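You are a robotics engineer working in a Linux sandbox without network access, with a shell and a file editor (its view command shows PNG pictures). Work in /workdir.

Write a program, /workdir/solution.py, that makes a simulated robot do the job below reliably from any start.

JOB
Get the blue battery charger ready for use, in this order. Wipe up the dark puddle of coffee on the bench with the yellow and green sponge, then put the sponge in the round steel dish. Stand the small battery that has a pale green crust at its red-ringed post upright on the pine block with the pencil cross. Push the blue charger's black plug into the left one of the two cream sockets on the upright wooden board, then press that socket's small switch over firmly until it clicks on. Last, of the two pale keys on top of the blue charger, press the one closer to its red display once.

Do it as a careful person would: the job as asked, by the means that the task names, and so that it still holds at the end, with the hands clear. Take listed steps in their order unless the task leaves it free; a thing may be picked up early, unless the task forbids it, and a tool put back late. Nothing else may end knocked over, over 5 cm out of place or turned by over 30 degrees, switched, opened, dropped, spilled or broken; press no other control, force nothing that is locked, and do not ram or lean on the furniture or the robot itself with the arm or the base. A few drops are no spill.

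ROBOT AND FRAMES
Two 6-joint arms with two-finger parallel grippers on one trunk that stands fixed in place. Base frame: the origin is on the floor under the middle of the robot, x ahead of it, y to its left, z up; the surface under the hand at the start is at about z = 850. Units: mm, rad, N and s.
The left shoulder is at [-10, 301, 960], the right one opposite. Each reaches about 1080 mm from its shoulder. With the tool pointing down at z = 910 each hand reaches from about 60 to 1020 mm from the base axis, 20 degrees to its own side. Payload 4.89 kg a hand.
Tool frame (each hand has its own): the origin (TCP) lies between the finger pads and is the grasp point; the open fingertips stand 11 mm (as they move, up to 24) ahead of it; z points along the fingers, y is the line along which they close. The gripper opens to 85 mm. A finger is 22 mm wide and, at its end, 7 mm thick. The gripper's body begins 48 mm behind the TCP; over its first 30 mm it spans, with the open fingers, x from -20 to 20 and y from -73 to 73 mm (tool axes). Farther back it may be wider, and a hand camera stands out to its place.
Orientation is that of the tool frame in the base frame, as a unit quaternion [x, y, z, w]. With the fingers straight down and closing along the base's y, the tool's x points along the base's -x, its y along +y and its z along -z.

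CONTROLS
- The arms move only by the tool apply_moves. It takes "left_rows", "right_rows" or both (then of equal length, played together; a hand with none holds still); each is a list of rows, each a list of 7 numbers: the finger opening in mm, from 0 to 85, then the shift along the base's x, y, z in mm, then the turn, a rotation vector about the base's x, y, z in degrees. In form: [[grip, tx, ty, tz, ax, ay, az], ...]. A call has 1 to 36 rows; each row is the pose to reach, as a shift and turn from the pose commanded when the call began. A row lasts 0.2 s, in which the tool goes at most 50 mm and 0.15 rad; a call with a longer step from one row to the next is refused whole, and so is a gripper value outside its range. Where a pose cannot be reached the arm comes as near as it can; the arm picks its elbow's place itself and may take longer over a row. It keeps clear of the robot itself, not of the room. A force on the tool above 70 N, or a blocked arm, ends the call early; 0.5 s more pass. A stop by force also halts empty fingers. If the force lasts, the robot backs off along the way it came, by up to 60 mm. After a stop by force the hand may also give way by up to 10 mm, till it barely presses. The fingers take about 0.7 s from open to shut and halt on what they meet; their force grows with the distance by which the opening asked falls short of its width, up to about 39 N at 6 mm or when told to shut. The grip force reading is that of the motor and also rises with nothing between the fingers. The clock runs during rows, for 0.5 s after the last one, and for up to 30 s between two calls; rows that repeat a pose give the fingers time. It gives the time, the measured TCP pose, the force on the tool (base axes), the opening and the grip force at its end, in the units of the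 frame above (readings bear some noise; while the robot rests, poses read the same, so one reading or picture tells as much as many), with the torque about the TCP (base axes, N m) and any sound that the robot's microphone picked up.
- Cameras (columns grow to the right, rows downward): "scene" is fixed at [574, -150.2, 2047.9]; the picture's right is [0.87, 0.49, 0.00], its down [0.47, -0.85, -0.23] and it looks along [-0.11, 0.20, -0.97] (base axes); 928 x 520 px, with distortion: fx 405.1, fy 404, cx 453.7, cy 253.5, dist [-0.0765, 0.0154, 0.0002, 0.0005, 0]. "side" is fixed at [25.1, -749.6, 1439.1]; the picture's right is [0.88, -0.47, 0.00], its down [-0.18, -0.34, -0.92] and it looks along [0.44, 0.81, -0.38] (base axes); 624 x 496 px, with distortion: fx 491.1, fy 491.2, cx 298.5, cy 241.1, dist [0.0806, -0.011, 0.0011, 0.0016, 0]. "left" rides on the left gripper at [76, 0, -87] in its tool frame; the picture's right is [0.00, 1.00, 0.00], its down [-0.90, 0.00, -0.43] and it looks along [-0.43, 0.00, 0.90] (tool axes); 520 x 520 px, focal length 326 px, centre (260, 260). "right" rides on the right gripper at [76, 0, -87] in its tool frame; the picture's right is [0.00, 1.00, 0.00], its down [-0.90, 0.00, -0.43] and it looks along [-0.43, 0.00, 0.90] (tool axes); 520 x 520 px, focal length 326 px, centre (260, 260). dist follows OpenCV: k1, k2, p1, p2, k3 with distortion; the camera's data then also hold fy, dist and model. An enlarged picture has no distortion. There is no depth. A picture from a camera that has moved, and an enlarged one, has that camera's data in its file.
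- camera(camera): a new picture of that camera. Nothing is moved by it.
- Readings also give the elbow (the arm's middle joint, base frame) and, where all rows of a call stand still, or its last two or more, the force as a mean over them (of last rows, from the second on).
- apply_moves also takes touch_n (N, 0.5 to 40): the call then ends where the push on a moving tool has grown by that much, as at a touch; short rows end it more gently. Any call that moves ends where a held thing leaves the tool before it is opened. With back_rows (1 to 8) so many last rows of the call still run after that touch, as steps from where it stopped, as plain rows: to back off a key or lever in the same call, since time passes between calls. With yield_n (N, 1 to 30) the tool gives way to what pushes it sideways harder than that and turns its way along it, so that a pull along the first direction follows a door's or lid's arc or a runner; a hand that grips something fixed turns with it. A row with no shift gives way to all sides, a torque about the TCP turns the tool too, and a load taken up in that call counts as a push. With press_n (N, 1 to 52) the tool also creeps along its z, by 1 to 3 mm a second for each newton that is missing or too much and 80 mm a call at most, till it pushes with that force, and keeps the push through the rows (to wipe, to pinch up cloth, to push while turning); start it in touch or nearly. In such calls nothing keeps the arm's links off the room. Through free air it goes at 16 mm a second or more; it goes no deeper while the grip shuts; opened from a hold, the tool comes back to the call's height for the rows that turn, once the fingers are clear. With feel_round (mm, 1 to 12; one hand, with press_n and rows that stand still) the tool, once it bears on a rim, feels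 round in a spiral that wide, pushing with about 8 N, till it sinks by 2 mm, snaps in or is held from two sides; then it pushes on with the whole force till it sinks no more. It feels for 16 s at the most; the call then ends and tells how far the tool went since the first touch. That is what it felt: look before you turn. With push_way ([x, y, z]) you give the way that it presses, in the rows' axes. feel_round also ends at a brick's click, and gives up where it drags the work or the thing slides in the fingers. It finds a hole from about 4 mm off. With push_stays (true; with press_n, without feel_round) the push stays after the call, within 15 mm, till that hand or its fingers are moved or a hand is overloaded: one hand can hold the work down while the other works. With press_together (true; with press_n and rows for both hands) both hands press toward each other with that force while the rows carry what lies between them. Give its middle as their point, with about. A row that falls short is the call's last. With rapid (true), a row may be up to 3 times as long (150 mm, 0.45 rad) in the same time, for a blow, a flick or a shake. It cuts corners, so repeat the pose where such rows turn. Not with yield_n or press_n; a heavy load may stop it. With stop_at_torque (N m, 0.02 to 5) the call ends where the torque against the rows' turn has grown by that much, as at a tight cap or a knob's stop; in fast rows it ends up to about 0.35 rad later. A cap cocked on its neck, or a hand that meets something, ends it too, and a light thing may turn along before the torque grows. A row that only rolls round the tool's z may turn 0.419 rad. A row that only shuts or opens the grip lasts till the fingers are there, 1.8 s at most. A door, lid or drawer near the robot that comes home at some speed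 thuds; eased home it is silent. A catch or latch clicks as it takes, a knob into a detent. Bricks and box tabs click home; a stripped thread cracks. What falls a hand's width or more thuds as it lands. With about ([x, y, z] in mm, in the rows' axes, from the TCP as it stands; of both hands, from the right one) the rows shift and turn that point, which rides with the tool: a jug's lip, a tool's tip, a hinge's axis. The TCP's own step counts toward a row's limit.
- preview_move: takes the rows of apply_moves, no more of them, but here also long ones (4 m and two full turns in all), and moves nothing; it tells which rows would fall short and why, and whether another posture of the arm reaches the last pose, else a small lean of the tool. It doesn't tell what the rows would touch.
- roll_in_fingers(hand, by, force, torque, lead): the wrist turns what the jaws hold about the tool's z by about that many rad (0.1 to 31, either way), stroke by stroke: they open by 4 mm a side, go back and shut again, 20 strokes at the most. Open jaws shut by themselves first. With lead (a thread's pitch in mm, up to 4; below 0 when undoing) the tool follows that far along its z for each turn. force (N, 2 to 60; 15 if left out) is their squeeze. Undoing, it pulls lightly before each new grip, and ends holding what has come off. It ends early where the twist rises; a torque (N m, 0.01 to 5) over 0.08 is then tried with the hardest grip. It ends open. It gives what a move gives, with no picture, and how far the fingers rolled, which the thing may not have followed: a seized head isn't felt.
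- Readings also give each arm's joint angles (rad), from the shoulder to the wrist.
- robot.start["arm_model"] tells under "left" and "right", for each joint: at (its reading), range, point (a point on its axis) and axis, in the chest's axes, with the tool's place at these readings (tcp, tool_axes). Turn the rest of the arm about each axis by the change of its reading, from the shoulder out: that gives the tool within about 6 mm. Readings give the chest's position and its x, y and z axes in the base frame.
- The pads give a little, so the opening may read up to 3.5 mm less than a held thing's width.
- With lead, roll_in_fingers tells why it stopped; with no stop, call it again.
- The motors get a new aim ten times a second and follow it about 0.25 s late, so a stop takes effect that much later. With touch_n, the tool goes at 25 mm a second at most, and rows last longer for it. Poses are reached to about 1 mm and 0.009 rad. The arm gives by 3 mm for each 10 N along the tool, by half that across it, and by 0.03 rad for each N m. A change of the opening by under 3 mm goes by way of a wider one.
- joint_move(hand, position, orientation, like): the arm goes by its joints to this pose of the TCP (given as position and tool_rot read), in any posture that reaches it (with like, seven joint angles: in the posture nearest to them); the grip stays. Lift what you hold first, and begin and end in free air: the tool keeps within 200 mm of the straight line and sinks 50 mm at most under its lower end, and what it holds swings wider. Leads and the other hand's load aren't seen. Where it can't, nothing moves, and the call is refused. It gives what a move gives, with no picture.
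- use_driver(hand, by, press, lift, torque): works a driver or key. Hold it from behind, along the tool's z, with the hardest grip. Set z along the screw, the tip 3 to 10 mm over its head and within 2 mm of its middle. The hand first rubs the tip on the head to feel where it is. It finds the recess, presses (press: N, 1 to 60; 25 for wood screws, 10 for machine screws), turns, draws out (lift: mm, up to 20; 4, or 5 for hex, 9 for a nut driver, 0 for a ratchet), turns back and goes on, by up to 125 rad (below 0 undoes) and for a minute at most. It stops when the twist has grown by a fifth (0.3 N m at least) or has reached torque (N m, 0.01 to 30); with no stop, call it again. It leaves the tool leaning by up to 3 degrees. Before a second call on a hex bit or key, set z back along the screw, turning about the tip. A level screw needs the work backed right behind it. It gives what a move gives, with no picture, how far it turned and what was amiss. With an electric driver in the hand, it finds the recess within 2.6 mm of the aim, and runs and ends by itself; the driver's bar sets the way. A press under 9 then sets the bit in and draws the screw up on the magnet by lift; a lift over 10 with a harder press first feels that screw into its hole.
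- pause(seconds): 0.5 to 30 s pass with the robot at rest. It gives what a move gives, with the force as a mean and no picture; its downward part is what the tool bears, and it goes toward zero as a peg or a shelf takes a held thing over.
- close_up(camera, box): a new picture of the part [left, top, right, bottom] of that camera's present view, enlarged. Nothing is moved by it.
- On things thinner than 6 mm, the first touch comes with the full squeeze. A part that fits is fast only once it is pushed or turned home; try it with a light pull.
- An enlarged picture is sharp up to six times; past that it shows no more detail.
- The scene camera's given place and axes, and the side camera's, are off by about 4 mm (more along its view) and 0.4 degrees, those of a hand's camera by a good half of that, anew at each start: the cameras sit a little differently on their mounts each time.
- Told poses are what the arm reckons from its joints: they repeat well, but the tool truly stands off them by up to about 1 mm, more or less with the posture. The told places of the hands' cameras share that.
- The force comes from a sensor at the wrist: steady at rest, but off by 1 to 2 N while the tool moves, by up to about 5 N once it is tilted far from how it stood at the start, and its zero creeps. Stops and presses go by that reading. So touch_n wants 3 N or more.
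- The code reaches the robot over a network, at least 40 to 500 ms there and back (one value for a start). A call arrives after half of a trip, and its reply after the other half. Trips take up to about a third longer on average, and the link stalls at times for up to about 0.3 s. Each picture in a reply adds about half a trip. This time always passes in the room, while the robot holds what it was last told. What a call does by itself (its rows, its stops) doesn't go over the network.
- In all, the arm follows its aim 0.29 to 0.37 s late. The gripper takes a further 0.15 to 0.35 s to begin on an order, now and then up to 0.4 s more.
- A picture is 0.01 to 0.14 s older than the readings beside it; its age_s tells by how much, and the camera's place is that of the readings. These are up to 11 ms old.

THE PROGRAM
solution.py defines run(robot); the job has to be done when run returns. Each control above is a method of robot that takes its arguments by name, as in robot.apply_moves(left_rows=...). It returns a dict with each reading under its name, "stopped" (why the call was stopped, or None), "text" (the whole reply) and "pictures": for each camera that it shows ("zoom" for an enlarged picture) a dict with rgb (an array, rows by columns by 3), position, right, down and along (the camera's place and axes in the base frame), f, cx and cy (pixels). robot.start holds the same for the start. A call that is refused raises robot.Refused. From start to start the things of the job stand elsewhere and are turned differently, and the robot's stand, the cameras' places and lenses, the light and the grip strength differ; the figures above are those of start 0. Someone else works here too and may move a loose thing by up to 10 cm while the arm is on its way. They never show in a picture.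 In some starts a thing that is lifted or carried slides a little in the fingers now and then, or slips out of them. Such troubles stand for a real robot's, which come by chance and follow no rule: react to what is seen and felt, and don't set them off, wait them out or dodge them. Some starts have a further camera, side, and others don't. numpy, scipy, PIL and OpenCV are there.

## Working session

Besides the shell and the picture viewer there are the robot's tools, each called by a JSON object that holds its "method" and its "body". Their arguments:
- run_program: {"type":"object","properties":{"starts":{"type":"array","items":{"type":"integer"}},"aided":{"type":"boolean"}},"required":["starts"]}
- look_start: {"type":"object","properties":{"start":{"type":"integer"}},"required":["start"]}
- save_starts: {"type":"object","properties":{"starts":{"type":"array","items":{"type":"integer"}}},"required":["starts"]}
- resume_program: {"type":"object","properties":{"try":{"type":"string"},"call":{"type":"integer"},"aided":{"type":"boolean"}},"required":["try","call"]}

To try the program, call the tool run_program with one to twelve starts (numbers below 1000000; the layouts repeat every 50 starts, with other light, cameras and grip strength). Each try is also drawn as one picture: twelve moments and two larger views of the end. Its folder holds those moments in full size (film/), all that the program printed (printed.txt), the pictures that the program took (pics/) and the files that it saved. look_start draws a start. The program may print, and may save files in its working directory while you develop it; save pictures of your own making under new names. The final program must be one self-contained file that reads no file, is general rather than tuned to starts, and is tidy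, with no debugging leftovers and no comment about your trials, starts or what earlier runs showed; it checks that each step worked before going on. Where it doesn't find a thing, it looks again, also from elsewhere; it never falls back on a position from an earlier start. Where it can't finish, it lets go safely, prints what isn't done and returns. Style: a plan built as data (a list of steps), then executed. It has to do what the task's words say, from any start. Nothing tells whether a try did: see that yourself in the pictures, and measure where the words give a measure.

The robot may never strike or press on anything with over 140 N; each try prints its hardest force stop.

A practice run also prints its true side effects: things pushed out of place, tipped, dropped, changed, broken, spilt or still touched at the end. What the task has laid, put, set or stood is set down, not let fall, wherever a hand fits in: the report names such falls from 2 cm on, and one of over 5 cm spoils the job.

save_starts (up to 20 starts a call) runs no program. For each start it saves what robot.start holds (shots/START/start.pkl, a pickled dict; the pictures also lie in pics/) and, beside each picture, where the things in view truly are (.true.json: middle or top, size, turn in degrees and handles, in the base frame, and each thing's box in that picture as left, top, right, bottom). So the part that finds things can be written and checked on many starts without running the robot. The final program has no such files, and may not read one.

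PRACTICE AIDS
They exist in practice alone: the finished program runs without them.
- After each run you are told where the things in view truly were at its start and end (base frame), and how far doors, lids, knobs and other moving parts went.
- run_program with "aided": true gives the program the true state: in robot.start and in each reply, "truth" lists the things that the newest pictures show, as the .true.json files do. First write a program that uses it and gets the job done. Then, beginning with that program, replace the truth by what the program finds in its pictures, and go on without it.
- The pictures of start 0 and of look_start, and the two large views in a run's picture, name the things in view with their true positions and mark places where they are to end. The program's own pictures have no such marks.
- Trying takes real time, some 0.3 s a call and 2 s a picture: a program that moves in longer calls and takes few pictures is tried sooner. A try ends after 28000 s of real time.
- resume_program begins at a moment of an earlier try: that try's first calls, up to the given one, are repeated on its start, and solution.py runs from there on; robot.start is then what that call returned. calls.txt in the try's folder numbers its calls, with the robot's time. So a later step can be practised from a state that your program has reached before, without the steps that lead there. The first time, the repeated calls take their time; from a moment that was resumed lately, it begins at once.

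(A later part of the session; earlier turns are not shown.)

```bash
cd /workdir && cat src/a_core.py src/b_view.py
```

```text
import math

import cv2
import numpy as np
from scipy import ndimage
from scipy.optimize import least_squares
from scipy.spatial.transform import Rotation

HANDS = ("left", "right")
UP = np.array([0.0, 0.0, 1.0])
DOWN = np.diag([-1.0, 1.0, -1.0])            # tool with its fingers straight down
CAMERA_AT = np.array([76.0, 0.0, -87.0])     # hand camera, tool frame
CAMERA_AXES = np.array([[0.0, 1.0, 0.0], [-0.9027, 0.0, -0.4302], [-0.4302, 0.0, 0.9027]])
CAMERA_F, CAMERA_PX = 325.8, 520
OPEN = 85.0


class Trouble(Exception):
    """A step did not work out and should be tried afresh."""


# ---------------------------------------------------------------- geometry

def vec(*values):
    return np.array(values, float)


def unit(v):
    return v / max(np.linalg.norm(v), 1e-9)


def turn(axis, degrees):
    """Rotation matrix about "x", "y" or "z"."""
    c, s = math.cos(math.radians(degrees)), math.sin(math.radians(degrees))
    return np.array({"x": [[1, 0, 0], [0, c, -s], [0, s, c]],
                     "y": [[c, 0, s], [0, 1, 0], [-s, 0, c]],
                     "z": [[c, -s, 0], [s, c, 0], [0, 0, 1]]}[axis], float)


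def wrap(degrees, period=360.0):
    return (degrees + period / 2) % period - period / 2


def heading(v):
    return math.degrees(math.atan2(v[1], v[0]))


def angle_between(a, b):
    return math.degrees(math.acos(np.clip(unit(a) @ unit(b), -1, 1)))


def ring(radius, count=48):
    angles = np.arange(count) * 2 * np.pi / count
    return radius * np.stack([np.cos(angles), np.sin(angles)], 1)


def corners(low, high):
    return np.array([[x, y, z] for x in (low[0], high[0]) for y in (low[1], high[1]) for z in (low[2], high[2])], float)


class Pose:
    """A frame: origin p (mm) and axes R."""

    def __init__(self, p=(0, 0, 0), R=None):
        self.p = np.array(p, float)
        self.R = np.eye(3) if R is None else np.array(R, float)

    def __matmul__(self, other):
        return Pose(self.p + self.R @ other.p, self.R @ other.R)

    def __call__(self, points):
        return np.asarray(points, float) @ self.R.T + self.p

    def inv(self):
        return Pose(-self.R.T @ self.p, self.R.T)

    def shifted(self, by):
        return Pose(self.p + by, self.R)

    def backed(self, mm):
        """The pose drawn back along its own z."""
        return self.shifted(-mm * self.R[:, 2])

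    def nudged(self, delta):
        """The pose shifted (mm) and turned (rad) about its origin, in outer axes."""
        return Pose(self.p + delta[:3], Rotation.from_rotvec(delta[3:6]).as_matrix() @ self.R)

    def angle_to(self, other):
        return math.degrees(math.acos(np.clip((np.trace(self.R.T @ other.R) - 1) / 2, -1, 1)))


def tip_reach(opening):
    """How far the fingertips stand ahead of the TCP at an opening."""
    return float(np.interp(opening, [0, 20, 40, 60, 75, 85], [24.0, 23.8, 22.2, 18.8, 14.7, 11.0]))


# ---------------------------------------------------------------- the arms

class Arm:
    """Closed-form kinematics of one arm in its elbow-up posture."""

    def __init__(self, start, hand):
        model = start["arm_model"][hand]
        point = np.array(model["point"]) + start["chest position"]
        tcp = np.array(model["tcp"]) + start["chest position"]
        across = np.array(model["axis"][1])
        self.side = 1.0 if hand == "right" else -1.0
        self.base = point[0]
        self.limits = np.degrees(np.delete(model["range"], 2, axis=0))
        self.upper = np.linalg.norm(np.cross(point[3] - point[1], across))
        self.fore = np.linalg.norm(np.cross(point[4] - point[3], across))
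        self.offset = (point[5] - point[0]) @ across
        self.wrist = (tcp - point[5]) @ (-self.side * np.array(model["axis"][5]))
        self.hand = (tcp - point[5]) @ np.array(model["tool_axes"])[2]

    def solve(self, pose):
        """Joint angles (degrees) and joint places for a tool pose; None if out of reach."""
        hub = pose.p - self.hand * pose.R[:, 2]
        radial = np.hypot(*(hub - self.base)[:2])
        if radial < abs(self.offset) + 20:
            return None
        swing = heading(hub - self.base) - math.degrees(math.asin(self.offset / radial))
        plane = turn("z", swing)
        m = plane.T @ pose.R @ DOWN
        pitch = math.degrees(math.atan2(m[0, 2], m[2, 2]))
        roll = -math.degrees(math.asin(np.clip(m[1, 2], -1, 1)))
        twist = math.degrees(math.atan2(m[1, 0], m[1, 1]))
        bend = hub - self.wrist * (plane @ turn("y", pitch))[:, 0]
        ahead, _, above = plane.T @ (bend - self.base)
        span = math.hypot(ahead, above)
        cosine = (span ** 2 - self.upper ** 2 - self.fore ** 2) / (2 * self.upper * self.fore)
        if abs(cosine) > 1:
            return None
        elbow = math.acos(cosine)
        lift = math.atan2(ahead, above) - math.atan2(self.fore * math.sin(elbow), self.upper + self.fore * cosine)
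        joints = vec(self.side * swing, math.degrees(lift), math.degrees(elbow), math.degrees(lift + elbow) - pitch,
                     90 - self.side * roll, -self.side * twist)
        knee = self.base + plane @ vec(self.upper * math.sin(lift), 0, self.upper * math.cos(lift))
        return {"joints": joints, "yaw": swing + twist, "elbow": knee, "hub": hub, "bend": bend,
                "forearm_end": bend - self.offset * plane[:, 1], "inward": self.side * plane[:, 1]}

    def reaches(self, pose, margin=4.0):
        """The solution if the pose is comfortably within the joints' ranges."""
        s = self.solve(pose)
        if s is None or abs(s["joints"][4] - 90) > 68 or s["joints"][2] < 15:
            return None
        inside = (s["joints"] > self.limits[:, 0] + margin) & (s["joints"] < self.limits[:, 1] - margin)
        return s if inside.all() else None

    def between(self, a, b):
        """Function from 0..1 to the poses of a straight move that turns the way the wrist allows."""
        parts = []
        for pose in (a, b):
            m = pose.R @ DOWN
            yaw = math.degrees(math.atan2(m[1, 0] - m[0, 1], m[0, 0] + m[1, 1]))
            s = self.solve(pose)
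            if s is not None:
                yaw = s["yaw"] + wrap(yaw - s["yaw"])
            parts.append(np.r_[pose.p, yaw, Rotation.from_matrix(m @ turn("z", -yaw)).as_rotvec()])
        if a.angle_to(b) < 8:
            parts[1][3] = parts[0][3] + wrap(parts[1][3] - parts[0][3])

        def at(t):
            x = parts[0] + t * (parts[1] - parts[0])
            return Pose(x[:3], Rotation.from_rotvec(x[4:]).as_matrix() @ turn("z", x[3]) @ DOWN)
        return at


class Rig:
    """The robot's controls, with the latest readings."""

    def __init__(self, robot):
        self.robot = robot
        self.now = robot.start
        self.arms = {hand: Arm(robot.start, hand) for hand in HANDS}
        self.grip = {hand: OPEN for hand in HANDS}
        self.camera_error = {hand: np.zeros(3) for hand in HANDS}

    def call(self, name, **arguments):
        reply = getattr(self.robot, name)(**arguments)
        if "left_position" in reply:
            self.now = reply
        return reply

    def pose(self, hand):
        return Pose(self.now[hand + "_position"], Rotation.from_quat(self.now[hand + "_tool_rot"]).as_matrix())

    def opening(self, hand):
        return self.now[hand + "_opening"]

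    def force(self, hand):
        return np.array(self.now[hand + "_contact_force"], float)

    def rows(self, hand, poses):
        here = self.pose(hand)
        return [[float(self.grip[hand]), *map(float, pose.p - here.p),
                 *map(float, Rotation.from_matrix(pose.R @ here.R.T).as_rotvec(degrees=True))] for pose in poses]

    def steps(self, hand, targets, mm, degrees):
        """Poses, one for each row, along straight moves through the targets."""
        poses, here = [], self.pose(hand)
        for target in targets:
            at = self.arms[hand].between(here, target)
            swept = sum(at(t / 8).angle_to(at((t + 1) / 8)) for t in range(8))
            count = max(1, math.ceil(np.linalg.norm(target.p - here.p) / mm), math.ceil(swept / degrees))
            marks = np.arange(1, count + 1) / count
            if count > 2:
                marks = np.r_[0.4 / count, marks[:-1], 1 - 0.3 / count, 1]
            poses += [at(t) for t in marks]
            here = target
        return poses

    def play(self, hand, poses, **options):
        """Plays the poses as rows; returns why that was stopped, or None."""
        for first in range(0, len(poses), 36):
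            stopped = self.call("apply_moves", **{hand + "_rows": self.rows(hand, poses[first:first + 36])}, **options)["stopped"]
            if stopped:
                return stopped
        return None

    def move(self, hand, *targets, mm=40.0, degrees=7.0):
        """A move through free air."""
        stopped = self.play(hand, self.steps(hand, targets, mm, degrees) + [targets[-1]])
        if stopped:
            raise Trouble(f"the {hand} hand was stopped on its way: {stopped}")
        if np.linalg.norm(self.pose(hand).p - targets[-1].p) > 12 or self.pose(hand).angle_to(targets[-1]) > 4:
            raise Trouble(f"the {hand} hand fell short of its aim")

    def feel(self, hand, target, newtons, mm=4.0):
        """A slow move that ends at a touch; tells whether there was one."""
        return self.play(hand, self.steps(hand, [target], mm, 2.0), touch_n=newtons) is not None

    def set_grip(self, hand, opening):
        self.grip[hand] = float(np.clip(opening, 0, OPEN))
        self.play(hand, [self.pose(hand)] * 3)
        return self.opening(hand)


# ---------------------------------------------------------------- pictures

PAD_RIM, PAD_TIP, PAD_HEEL = (1.3, 6.6), 7.5, -29.8


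class View:
    """A picture together with its camera."""

    FINGERS = np.array([[0, 400], [25, 380], [48, 335], [76, 296], [158, 296], [160, 400], [132, 456],
                        [388, 456], [360, 400], [362, 296], [444, 296], [472, 335], [495, 380], [520, 400],
                        [520, 520], [0, 520]], float)

    def __init__(self, picture, mount_error=None):
        self.rgb = picture["rgb"]
        self.at = np.array(picture["position"], float)
        self.axes = np.array([picture["right"], picture["down"], picture["along"]], float)
        self.f = vec(picture["f"], picture.get("fy") or picture["f"])
        self.centre = vec(picture["cx"], picture["cy"]) - 0.5
        self.dist = np.array(picture["dist"] if picture.get("dist") is not None else [0.0] * 5, float)
        self.clear = np.ones(self.rgb.shape[:2], np.uint8)
        if mount_error is not None:
            self.at += (CAMERA_AXES @ mount_error) @ self.axes
            outline = (self.FINGERS - CAMERA_PX / 2) / CAMERA_F * self.f + self.centre
            cv2.fillPoly(self.clear, [np.round(outline).astype(np.int32)], 0)

    def project(self, points):
        local = (np.asarray(points, float) - self.at) @ self.axes.T
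        xy = local[..., :2] / np.maximum(local[..., 2:], 1.0)
        if self.dist.any():
            r2 = np.minimum((xy ** 2).sum(-1, keepdims=True), 4.0)
            xy = xy * (1 + self.dist[0] * r2 + self.dist[1] * r2 ** 2)
        return xy * self.f + self.centre

    def rays(self, pixels):
        xy = seen = (np.asarray(pixels, float) - self.centre) / self.f
        for _ in range(8 if self.dist.any() else 0):
            r2 = (xy ** 2).sum(-1, keepdims=True)
            xy = seen / (1 + self.dist[0] * r2 + self.dist[1] * r2 ** 2)
        rays = xy @ self.axes[:2] + self.axes[2]
        return rays / np.linalg.norm(rays, axis=-1, keepdims=True)

    def on_plane(self, pixels, point, normal=UP):
        rays = self.rays(pixels)
        return self.at + rays * (((point - self.at) @ normal) / (rays @ normal))[..., None]

    def scale(self, point):
        """Pixels per mm at a point."""
        return self.f[0] / max((point - self.at) @ self.axes[2], 1.0)

    def hide(self, solid):
        """Marks what a convex solid covers as not seen."""
        cv2.fillConvexPoly(self.clear, cv2.convexHull(np.clip(self.project(solid), -1e4, 1e4).astype(np.int32)), 0)

    def sees(self, points):
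        return sample(self.clear, self.project(points), cv2.INTER_NEAREST) > 0


def sample(image, pixels, method=cv2.INTER_LINEAR):
    """The image's values at an array of (column, row) places; zero outside."""
    flat = np.asarray(pixels, np.float32).reshape(-1, 2)
    width = 1024
    padded = np.zeros((-(-len(flat) // width) * width, 2), np.float32)
    padded[:len(flat)] = np.clip(flat, -1e4, 1e4)
    values = cv2.remap(image, padded.reshape(-1, width, 2), None, method)
    return values.reshape((-1,) + image.shape[2:])[:len(flat)].reshape(np.shape(pixels)[:-1] + image.shape[2:])


class Chart:
    """What a view shows on a plane, to scale: rows run along the frame's x, columns along its y."""

    def __init__(self, view, frame, half, mm):
        self.frame, self.mm = frame, mm
        self.half = np.broadcast_to(np.array(half, float), 2)
        shape = (2 * self.half / mm).astype(int) + 1
        self.points = self.place(np.stack(np.meshgrid(np.arange(shape[1]), np.arange(shape[0])), -1))
        pixels = view.project(self.points)
        blur = 0.4 * mm * view.scale(frame.p)
        source = cv2.GaussianBlur(view.rgb, (0, 0), blur) if blur > 0.5 else view.rgb
        self.rgb = sample(source, pixels).astype(np.float32)
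        self.seen = ndimage.binary_erosion(sample(view.clear, pixels, cv2.INTER_NEAREST) > 0, border_value=1)
        self.wood = wood_colour(self.rgb)
        self.tint = self.rgb / self.wood

    def place(self, pixels):
        xy = np.asarray(pixels, float)[..., ::-1] * self.mm - self.half
        return self.frame(np.concatenate([xy, np.zeros_like(xy[..., :1])], -1))

    def pixel(self, points):
        return ((self.frame.inv()(points)[..., :2] + self.half) / self.mm)[..., ::-1]


def camera_pose(target, azimuth, slant, distance):
    """Tool pose whose camera looks at the target, heading along azimuth, slant degrees off straight down."""
    R = turn("z", azimuth) @ turn("y", 25.5 - slant) @ DOWN
    return Pose(target - R @ (CAMERA_AT + distance * CAMERA_AXES[2]), R)


def picture(rig, camera):
    return View(rig.call("camera", camera=camera)["pictures"][camera], rig.camera_error.get(camera))


def close_picture(rig, hand, point, radius):
    """An enlarged picture of what lies within a radius of a point."""
    local = CAMERA_AXES @ (rig.pose(hand).inv()(point) - CAMERA_AT)
    side = int(np.clip(2 * CAMERA_F * radius / max(local[2], 1.0), 86, CAMERA_PX))
    corner = np.clip(CAMERA_PX / 2 + CAMERA_F * local[:2] / max(local[2], 1.0) - side / 2, 0, CAMERA_PX - side)
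    left, top = int(corner[0]), int(corner[1])
    reply = rig.call("close_up", camera=hand, box=[left, top, left + side, top + side])
    return View(reply["pictures"]["zoom"], rig.camera_error[hand])


def edge_offsets(tones, pixels, normals, reach, signs):
    """For each point, how far along its normal (pixels) the clearest edge lies, and how clear it is.

    A sign of 1 asks for an edge that is brighter outside, -1 for one that is darker, 0 for either."""
    steps = np.arange(-reach - 1, reach + 1.01, 0.5)
    sideways = normals[:, ::-1] * [1, -1]
    line = pixels[:, None] + steps[None, :, None] * normals[:, None]
    profile = sum(sample(tones, line + s * sideways[:, None], cv2.INTER_LINEAR) for s in (-1.5, 0, 1.5)) / 3
    slope = (profile[:, 4:] - profile[:, :-4]).reshape(len(pixels), len(steps) - 4, -1)
    steps = steps[2:-2]
    size = np.linalg.norm(slope, axis=2) / math.sqrt(slope.shape[2])
    size = np.where(signs[:, None] * slope[..., :2].sum(2) < 0, 0, size)
    best = np.clip((np.sqrt(size) * np.exp(-0.5 * (steps / (0.9 * reach)) ** 2)).argmax(1), 1, len(steps) - 2)
    before, peak, after = (size[np.arange(len(pixels)), best + d] for d in (-1, 0, 1))
    refine = np.clip(0.5 * (before - after) / np.minimum(before - 2 * peak + after, -1e-6), -1, 1)
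    return steps[best] + 0.5 * refine, peak


def log_tones(view, blur=1.0):
    return cv2.GaussianBlur(np.log(view.rgb.astype(np.float32) + 25), (0, 0), blur)


def disc(radius):
    size = 2 * max(int(round(radius)), 1) + 1
    return cv2.getStructuringElement(cv2.MORPH_ELLIPSE, (size, size))


def fill_glints(mask, largest):
    holes, count = ndimage.label(~mask)
    return mask | (np.bincount(holes.ravel(), minlength=count + 1) < largest)[holes]


def wood_colour(rgb):
    """The typical colour of the brown pixels."""
    pixels = rgb.reshape(-1, 3).astype(np.float32)[::7]
    brown = pixels[(pixels[:, 0] > 1.4 * pixels[:, 2] + 6) & (pixels[:, 1] > 0.45 * pixels[:, 0])]
    return np.median(brown, 0) if len(brown) > 50 else vec(120, 78, 42)


def blackness(rgb, wood):
    """Where a picture shows something black or dark grey rather than the wood, whose colour is given."""
    red, blue = rgb[..., 0] / wood[0], rgb[..., 2] / wood[2]
    return (red < 0.25 + 0.38 * blue) & (red < 0.95) & (blue < 2.2 * red + 1.0)


def snap(view, outline, values, reaches, spread):
    """Adjusts values till the outline lies on the picture's edges; also gives the share of it that does.

    outline(values) gives points, outward directions and edge signs; spread is how far each value may stray."""
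    tones, first, spread = log_tones(view, 0.8), np.array(values, float), np.array(spread, float)
    values, share = first, 0.0
    for reach in reaches:
        points, outward, signs = outline(values)
        pixels, seen = view.project(points), view.sees(points)
        if seen.sum() < 8:
            return values, 0.0
        along = view.project(points + 0.1 * outward[1]) - pixels
        normals = along[:, ::-1] * [1, -1] / np.linalg.norm(along, axis=1, keepdims=True)
        normals *= np.sign(((view.project(points + 0.1 * outward[0]) - pixels) * normals).sum(1, keepdims=True))
        rows = np.stack([((view.project(outline(values + 0.01 * d)[0]) - pixels) * normals).sum(1) / 0.01
                         for d in np.eye(len(values))], 1)
        gaps, clarity = edge_offsets(tones, pixels, normals, reach, signs)
        weights, noise, step = seen * np.clip(clarity / 0.1, 0, 1), max(0.2 * reach, 0.5), np.zeros(len(values))
        for width in (3.0, 1.5, 1.0, 1.0):
            w = weights / (1 + ((gaps - rows @ step) / (width * noise)) ** 2) / noise ** 2
            step = np.linalg.solve((rows.T * w) @ rows + np.diag(spread ** -2.0),
                                   (rows.T * w) @ gaps + (first - values) / spread ** 2)
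        values = values + step
        share = float((weights * (np.abs(gaps - rows @ step) < 1.2)).sum() / seen.sum())
    return values, share


def edge_points(segments, spacing):
    """Points, (outward, along) directions and signs for segments given as (start, end, outward, sign)."""
    points, outward, along, signs = [], [], [], []
    for start, end, out, sign in segments:
        start, end = np.array(start, float), np.array(end, float)
        for t in np.linspace(0, 1, max(2, int(np.linalg.norm(end - start) / spacing) + 1)):
            points.append(start + t * (end - start)), outward.append(out), along.append(unit(end - start))
            signs.append(sign)
    return np.array(points), np.array([outward, along], float), np.array(signs, float)


def mount_error(picture_data, opening):
    """How far a hand camera sits from its told place (tool axes), judged by the pale rims of the open pads."""
    view = View({**picture_data, "position": CAMERA_AT, "right": CAMERA_AXES[0], "down": CAMERA_AXES[1],
                 "along": CAMERA_AXES[2]})
    segments = []
    for side in (-1, 1):
        inner, outer = side * (opening / 2 + PAD_RIM[0]), side * (opening / 2 + PAD_RIM[1])
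        segments += [((11, inner, 4), (11, inner, -24), (0, -side, 0), -1),
                     ((11, outer, -6), (11, outer, -22), (0, side, 0), -1),
                     ((11, inner + side, PAD_TIP), (11, outer - side, PAD_TIP), (0, 0, 1), 0),
                     ((11, inner - side, PAD_HEEL), (11, outer - 3.5 * side, PAD_HEEL), (0, 0, -1), -1)]
    points, ways, signs = edge_points(segments, 0.7)
    span = np.arange(-9, 9.1, 0.6)
    errors = np.stack(np.meshgrid(span, span, span), -1).reshape(-1, 1, 3)
    tones = log_tones(view, 1.2).mean(2)
    pale, dark = (sample(tones, view.project((points + d * ways[0])[::3] - errors)) for d in (-1.2, 1.2))
    contrast = np.where(signs[::3] == 0, np.abs(pale - dark), pale - dark)
    rough = errors[np.clip(contrast, -0.3, 0.4).sum(1).argmax(), 0]
    return snap(view, lambda error: (points - error, ways, signs), rough, (3, 2, 2), [5, 5, 5])
```

```bash
cd /workdir && cat src/c_find.py src/d_plug.py
```

```text
# ---------------------------------------------------------------- finding things on the bench

BENCH = 850.0
BENCH_AREA = (vec(450, 60, BENCH), (280, 700))      # middle and half sizes of the part within reach
SPONGE_SIZE, BLOCK_SIZE, BATTERY_SIZE = vec(90, 60, 31), vec(200, 90, 35), vec(151, 65, 94)
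DISH_RADIUS, DISH_HEIGHT, DISH_FLOOR = 74.0, 42.0, 14.0


def ramp(values, low, high):
    return np.clip((values - low) / (high - low), 0, 1)


def flat_pose(point, yaw):
    return Pose(point, turn("z", yaw))


def chart_at(view, height, area):
    middle, half = area
    return Chart(view, Pose([middle[0], middle[1], height]), half, 2.5 if np.max(half) > 250 else 1.6)


def shape_scores(chart, likeness, depth, band):
    """How well a shape fits at each place: alike within, unlike around. depth: mm inside its outline, as a kernel."""
    score, shown = 0, 1
    for part, wanted in (((depth > 1) & (depth < 2 * band), likeness), ((depth < -2) & (depth > -band), 1 - likeness)):
        kernel = part.astype(np.float32) / part.sum()
        seen, hits = (cv2.filter2D(image.astype(np.float32), -1, kernel, borderType=cv2.BORDER_CONSTANT)
                      for image in (chart.seen, wanted * chart.seen))
        score, shown = score + hits / np.maximum(seen, 0.05), np.minimum(shown, seen)
    return (score - 1) * ramp(shown, 0.05, 0.4) * (0.9 + 0.1 * shown)


def kernel_grid(chart, radius):
    span = np.arange(-int(radius / chart.mm), int(radius / chart.mm) + 1) * chart.mm
    return np.meshgrid(span, span, indexing="ij")


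def best_rectangle(chart, likeness, size, allowed=True, band=12.0):
    """The pose and score of the rectangle that best covers what is alike."""
    x, y = kernel_grid(chart, np.hypot(*size[:2]) / 2 + band)
    best = (-1.0, None)
    for yaw in range(0, 180, 4):
        c, s = turn("z", yaw)[:2, 0]
        depth = np.minimum(size[0] / 2 - np.abs(c * x + s * y), size[1] / 2 - np.abs(c * y - s * x))
        scores = shape_scores(chart, likeness, depth, band) * allowed
        at = np.unravel_index(scores.argmax(), scores.shape)
        if scores[at] > best[0]:
            best = (float(scores[at]), flat_pose(chart.points[at], yaw))
    return best


def snap_box(view, top, size, sign, silhouette):
    """Refines the pose of a box's top face on its edges; with silhouette, a side in view counts by its foot."""
    eye, segments = top.inv()(view.at), []
    for axis in (0, 1):
        for side in (-1, 1):
            out, along = side * np.eye(3)[axis], np.eye(3)[1 - axis]
            middle = out * size[axis] / 2
            if silhouette and (eye - middle) @ out > 0:
                middle = middle - UP * size[2]
            half = along * (size[1 - axis] / 2 - 9)
            segments.append((middle - half, middle + half, out, sign))
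    points, ways, signs = edge_points(segments, 3.0)

    def outline(values):
        pose = flat_pose([values[0], values[1], top.p[2]], values[2])
        return pose(points), ways @ pose.R.T, signs
    reach = max(4.0, 6 * view.scale(top.p))
    values, share = snap(view, outline, [*top.p[:2], heading(top.R[:, 0])], (reach, 0.6 * reach, 3, 2), [8, 8, 8])
    return flat_pose([values[0], values[1], top.p[2]], values[2]), share


def greenness(chart):
    return ramp(chart.tint[..., 1] / (chart.tint[..., 0] + 0.02), 1.7, 2.1) * (chart.rgb[..., 1] > 1.1 * chart.rgb[..., 2])


def find_sponge(view, area, floor=BENCH):
    """Like the other finders: (score, pose of the top face), or None."""
    chart = chart_at(view, floor + SPONGE_SIZE[2], area)
    red, green, blue = np.moveaxis(chart.tint + 0.02, -1, 0)
    yellowness = ramp(green / red, 1.25, 1.4) * ramp(green / blue, 0.95, 1.15) * ramp(green, 1.2, 1.6)
    for likeness in (greenness(chart), yellowness):
        score, top = best_rectangle(chart, likeness, SPONGE_SIZE, band=10.0)
        if score > 0.62:
            return score, snap_box(view, top, SPONGE_SIZE - [1, 1, 0], 0, False)[0]
    return None


def find_block(view, area):
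    chart = chart_at(view, BENCH + BLOCK_SIZE[2], area)
    red, green, blue = np.moveaxis(chart.tint + 0.02, -1, 0)
    around = cv2.blur(np.clip(green, 0.5, 1.4) * chart.seen, (121, 121)) / (cv2.blur(chart.seen * 1.0, (121, 121)) + 1e-3)
    likeness = (ramp(green / (0.6 * around + 0.4), 1.05, 1.45) * ramp(green / red, 1.02, 1.12)
                * ramp(blue / red, 2.3, 1.9) * ramp(green / red, 1.7, 1.5))
    score, top = best_rectangle(chart, likeness, BLOCK_SIZE, band=16.0)
    if score < 0.4:
        return None
    top, share = snap_box(view, top, BLOCK_SIZE, 0, True)
    return (score, top) if share > 0.55 else None


def find_battery(view, area, floor=BENCH):
    """The black battery with a pale green crust beside a red ring."""
    chart = chart_at(view, floor + BATTERY_SIZE[2], area)
    red, green, blue = np.moveaxis(chart.tint + 0.02, -1, 0)
    black = blackness(chart.rgb, chart.wood)
    ringed = ndimage.distance_transform_edt(~((red > 1.7 * green) & (red > 0.7))) * chart.mm < 30
    pale = (green > 1.15) & (green > 1.3 * red) & (blue > 1.6 * red) & chart.seen
    pale = cv2.morphologyEx(pale.astype(np.uint8), cv2.MORPH_OPEN, disc(4 / chart.mm))
    labels, count = ndimage.label(pale)
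    best = None
    for label in range(1, count + 1):
        blob = labels == label
        away = ndimage.distance_transform_edt(~blob) * chart.mm
        greenish = (chart.rgb[..., 1] > chart.rgb[..., 2] * 1.06) & (green > 1.45 * red) & blob
        if not (450 < blob.sum() * chart.mm ** 2 < 2200 and greenish.sum() * chart.mm ** 2 > 120
                and ringed[blob].mean() > 0.3 and black[(away > 3) & (away < 11)].mean() > 0.4):
            continue
        offset = np.linalg.norm(chart.points - chart.points[blob].mean(0), axis=-1)
        likeness = fill_glints(black | (away < 5) | ((red > 1.7 * green) & (away < 30)), 900 / chart.mm ** 2)
        score, top = best_rectangle(chart, likeness * 1.0, BATTERY_SIZE, (offset > 18) & (offset < 52), band=10.0)
        if score > 0.4 and (best is None or score > best[0]):
            best = (score, snap_box(view, top, BATTERY_SIZE, 1, True)[0])
    return best


def find_dish(view, area):
    chart = chart_at(view, BENCH + DISH_HEIGHT, area)
    red, green, blue = np.moveaxis(chart.tint + 0.02, -1, 0)
    steel = np.maximum(ramp(blue / red, 1.2, 1.65) * ramp(blue, 0.7, 1.1), greenness(chart))
    x, y = kernel_grid(chart, DISH_RADIUS + 24)
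    scores = shape_scores(chart, steel, DISH_RADIUS - np.hypot(x, y), 24.0)
    at = np.unravel_index(scores.argmax(), scores.shape)
    if scores[at] < 0.3:
        return None
    out = np.c_[ring(1.0, 120), np.zeros(120)]
    ways = np.array([out, np.cross(UP, out)])
    tones, span = log_tones(view).mean(2), np.arange(-16, 17, 1.5)
    places = chart.points[at] + np.stack(np.meshgrid(span, span, [0]), -1).reshape(-1, 1, 3)
    inner, outer = (sample(tones, view.project(places + radius * out)) for radius in (DISH_RADIUS - 1, DISH_RADIUS + 3))
    rough = places[(np.clip(np.abs(inner - outer), 0, 0.5) * view.sees(places + DISH_RADIUS * out)).sum(1).argmax(), 0]
    values, share = snap(view, lambda v: (vec(*v, rough[2]) + DISH_RADIUS * out, ways, np.zeros(120)),
                         rough[:2], (4, 3), [5, 5])
    return (float(scores[at]), Pose([*values, rough[2]])) if share > 0.4 else None


def wetness(chart):
    """Where the bench shows the deep red-brown of coffee."""
    red, green, blue = np.moveaxis(cv2.GaussianBlur(chart.tint.astype(np.float32), (0, 0), 1.0 / chart.mm) + 0.02, -1, 0)
    return (blue < 0.6 * red) & (green < 0.84 * red) & (green > 0.42 * red) & (green < 0.8) & (red > 0.3) & chart.seen


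def find_puddle(view, area):
    """(score, pose at its middle, its points), or None."""
    chart = chart_at(view, BENCH, area)
    wet = wetness(chart).astype(np.uint8)
    cores = cv2.morphologyEx(wet, cv2.MORPH_OPEN, disc(7 / chart.mm))
    labels, count = ndimage.label(cv2.morphologyEx(cores, cv2.MORPH_CLOSE, disc(10 / chart.mm)))
    best = None
    for label in range(1, count + 1):
        blob = labels == label
        away = ndimage.distance_transform_edt(~blob) * chart.mm
        size = blob.sum() * chart.mm ** 2
        around = (away > 4) & (away < 14) & chart.seen
        if not 1200 < size < 20000 or not around.any():
            continue
        blue = chart.tint[..., 2]
        score = (1 - np.median(blue[blob]) / np.median(blue[around])) * min(1.0, size / 3500)
        if score > 0.25 and (best is None or score > best[0]):
            points = chart.points[blob | ((away < 8) & (wet > 0))]
            best = (float(score), Pose((points.min(0) + points.max(0)) / 2), points)
    return best


def find_plugs(view, area, height=BENCH + 26):
    """Places of round black things of the plug's size that lie free, as (score, point), the likeliest first."""
    chart = chart_at(view, height, area)
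    black = fill_glints(blackness(chart.rgb, chart.wood), 200 / chart.mm ** 2)
    x, y = kernel_grid(chart, 38)
    radius = np.hypot(x, y)
    scores = shape_scores(chart, black * 1.0, np.where(radius < 20, 17 - radius, np.minimum(0, 22 - radius)), 11.0)
    peaks = (scores == ndimage.maximum_filter(scores, int(40 / chart.mm))) & (scores > 0.45) & chart.seen
    return sorted(zip(scores[peaks].tolist(), chart.points[peaks]), key=lambda found: -found[0])


# ---------------------------------------------------------------- the plug's shape and pose
# Plug frame: origin in the middle of its face, z along the pins, x toward the sleeve of the lead.

PLUG_MIDDLE = vec(0, 0, -12.7)
PIN_LENGTH = 16.7
PINS = ((9.1, 0.0, 0.0), (-3.9, 6.8, 30.0), (-3.9, -6.8, -30.0))     # x, y, turn


def plug_parts(profile=((0, 17.3), (1.5, 18.1), (6, 18.25), (11, 18.2), (19.5, 16.8), (22, 15.6), (23.3, 13.5), (25.2, 7.0)),
               sleeve=((16, 6.85), (32, 5.1))):
    """The plug as convex parts: body, sleeve and three pins."""
    body = np.vstack([np.c_[ring(radius), np.full(48, -depth)] for depth, radius in profile])
    cone = np.vstack([np.c_[np.full(24, x), ring(radius, 24)] for x, radius in sleeve]) + PLUG_MIDDLE
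    blade = corners((-3.15, -0.78, 0), (3.15, 0.78, PIN_LENGTH))
    return [body, cone] + [Pose((x, y, 0), turn("z", angle))(blade) for x, y, angle in PINS]


PLUG_PARTS = plug_parts()
LEAD_START = np.vstack([np.c_[np.full(12, x), ring(radius, 12)] for x, radius in ((30, 4.0), (44, 5.0))]) + PLUG_MIDDLE


def finger_parts(tool, opening):
    """Both fingers as convex parts in the base frame."""
    reach = tip_reach(opening)
    return [tool(corners((-11.5, side * (opening / 2 - 0.3), -60), (11.5, side * (opening / 2 + 14), reach + 0.5)))
            for side in (-1, 1)]


def inside_hull(pixels, hull, margin):
    edge = np.roll(hull, -1, 0) - hull
    outward = np.stack([edge[:, 1], -edge[:, 0]], 1) / np.maximum(np.linalg.norm(edge, axis=1), 1e-6)[:, None]
    return (pixels @ outward.T - (hull * outward).sum(1)).max(1) < margin


def plug_outline(view, plug, blockers, with_pins):
    """Points of the plug's visible outline (plug frame), their outward normals in the picture, and their part."""
    scale = view.scale(plug.p)
    hulls, orders = [], []
    for solid in [plug(part) for part in PLUG_PARTS + [LEAD_START]] + blockers:
        pixels = view.project(solid)
        orders.append(cv2.convexHull(pixels.astype(np.float32), returnPoints=False)[:, 0])
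        hulls.append(pixels[orders[-1]])
    points, normals, labels = [], [], []
    for index in range(len(PLUG_PARTS) if with_pins else 2):
        hull, solid = hulls[index], PLUG_PARTS[index][orders[index]]
        edge = np.roll(hull, -1, 0) - hull
        length = np.maximum(np.linalg.norm(edge, axis=1), 1e-6)
        begin = np.r_[0, np.cumsum(length)]
        along = np.arange(0.3 * scale, begin[-1], scale * (1.4 if index == 0 else 1.0))
        k = np.searchsorted(begin, along, side="right") - 1
        share = ((along - begin[k]) / length[k])[:, None]
        pixels = hull[k] + share * edge[k]
        keep = sample(view.clear, pixels, cv2.INTER_NEAREST) > 0
        for other, cover in enumerate(hulls):
            if other != index:
                keep &= ~inside_hull(pixels, cover, 0.5 * scale)
        points.append((solid[k] + share * (np.roll(solid, -1, 0)[k] - solid[k]))[keep])
        normals.append((np.stack([edge[k, 1], -edge[k, 0]], 1) / length[k, None])[keep])
        labels.append(np.full(keep.sum(), index))
    return np.vstack(points), np.vstack(normals), np.concatenate(labels)


class PlugFit:
    """Fits the plug's outline to several views; each view may be off by a little (its slack, mm)."""

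    def __init__(self, views, blockers=(), slack=None):
        self.views, self.blockers = views, list(blockers)
        self.tones = [log_tones(view) for view in views]
        self.slack = slack or [1.5] * len(views)

    def measure(self, index, plug, offset, reach, with_pins):
        view = self.views[index]
        seen = plug.shifted(offset @ view.axes[:2])
        points, normals, labels = plug_outline(view, seen, self.blockers, with_pins)
        scale = view.scale(plug.p)
        if len(points) == 0:
            return np.zeros((0, 3)), np.zeros((0, 3)), np.zeros(0), np.zeros(0), labels
        gaps, clarity = edge_offsets(self.tones[index], view.project(seen(points)), normals, max(reach * scale, 3.0),
                                     (labels < 2).astype(float))
        rays = seen(points) - view.at
        depth = rays @ view.axes[2]
        across = normals @ view.axes[:2]
        across = across - view.axes[2] * ((across * rays).sum(1) / depth)[:, None]
        return points @ plug.R.T, across, gaps * depth / view.f[0], np.clip((clarity - 0.03) / 0.12, 0, 1), labels

    def refine(self, plug, reaches, offsets=None):
        count = len(self.views)
        offsets = np.zeros((count, 2)) if offsets is None else offsets.copy()
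        for reach in reaches:
            rows, gaps, weights = [], [], []
            for index, view in enumerate(self.views):
                arms, across, gap, weight, labels = self.measure(index, plug, offsets[index], reach, reach < 1.3)
                row = np.zeros((len(gap), 6 + 2 * count))
                row[:, :6] = np.c_[across, np.cross(arms, across)]
                row[:, 6 + 2 * index:8 + 2 * index] = across @ view.axes[:2].T
                rows.append(row), gaps.append(gap), weights.append(weight * np.where(labels < 2, 1, 0.6))
            rows, gaps, weights = np.vstack(rows), np.concatenate(gaps), np.concatenate(weights)
            noise = max(0.2 * reach, 0.12)
            stiffness = np.r_[[1 / 8.0 ** 2] * 3, [1 / 0.15 ** 2] * 3, np.repeat(self.slack, 2) ** -2.0]
            pull = np.r_[np.zeros(6), -offsets.ravel()] * stiffness
            step = np.zeros(rows.shape[1])
            for width in (3.0, 1.5, 1.0, 1.0):
                w = 0.25 * weights / (1 + ((gaps - rows @ step) / (width * noise)) ** 2) / noise ** 2
                step = np.linalg.solve((rows.T * w) @ rows + np.diag(stiffness), (rows.T * w) @ gaps + pull)
            plug, offsets = plug.nudged(step), offsets + step[6:].reshape(count, 2)
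        return plug, offsets

    def match(self, plug, offsets):
        """The share of the outline that lies on edges: of the body, the sleeve and the pins."""
        hits, labels = [], []
        for index in range(len(self.views)):
            _, _, gaps, weights, label = self.measure(index, plug, offsets[index], 1.2, True)
            hits.append(weights * np.exp(-0.5 * (gaps / 0.3) ** 2)), labels.append(np.minimum(label, 2))
        hits, labels = np.concatenate(hits), np.concatenate(labels)
        return np.array([(hits[labels == part].sum() + prior) / ((labels == part).sum() + 10)
                         for part, prior in enumerate((0, 3, 4))])

    def best(self, guesses, keep=4):
        """The best fitting pose from any of the guesses, and how well it matches (0 to 1)."""
        def rated(found):
            return [(float(self.match(*f) @ [0.65, 0.2, 0.15]), k, f) for k, f in enumerate(found)]
        rough = sorted(rated([self.refine(guess, (4.0, 3.0, 2.0, 1.5)) for guess in guesses]), reverse=True)
        fine = rated([self.refine(f[0], (1.5, 1.5, 1.2, 1.0, 0.8, 0.8), f[1]) for _, _, f in rough[:keep]])
        score, _, (plug, self.offsets) = max(fine)
        return plug, score


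def black_depth(view, point):
    """For each pixel, how deep (mm) it lies within something black."""
    scale = view.scale(point)
    rgb = cv2.GaussianBlur(view.rgb.astype(np.float32), (0, 0), 0.3 * scale)
    mask = cv2.morphologyEx(blackness(rgb, wood_colour(rgb)).astype(np.uint8), cv2.MORPH_CLOSE, disc(0.8 * scale))
    mask = fill_glints(mask > 0, 250 * scale ** 2) & (view.clear > 0)
    return cv2.distanceTransform(np.pad(mask, 1).astype(np.uint8), cv2.DIST_L2, 5)[1:-1, 1:-1] / scale


def plug_guesses(views, near):
    """Poses to begin the fit from: the body's middle and the sleeve's way as seen, in any roll."""
    depths = [black_depth(view, near) for view in views]
    span = np.arange(-30, 31, 1.5)
    grid = near + np.stack(np.meshgrid(span, span, span), -1).reshape(-1, 3)
    middle = grid[sum(sample(depth, view.project(grid)) for view, depth in zip(views, depths)).argmax()]
    ways = np.array([turn("z", a) @ turn("y", e)[:, 0] for a in range(0, 360, 4) for e in range(-60, 46, 7)])
    reach = ways[:, None] * np.arange(21, 38, 2)[:, None]
    votes = 0
    for view, depth in zip(views, depths):
        sticks_out = np.linalg.norm(np.cross(reach, unit(middle - view.at)), axis=-1) > 21.5
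        votes = votes + (sticks_out * (np.minimum(sample(depth, view.project(middle + reach)), 4.0) - 1.0)).sum(1)
    way = ways[votes.argmax()]
    side = unit(np.cross(-UP, way))
    upright = np.stack([way, side, np.cross(way, side)], 1)
    return [Pose(middle, upright @ turn("x", roll)) @ Pose(-PLUG_MIDDLE) for roll in range(-180, 180, 20)]
```

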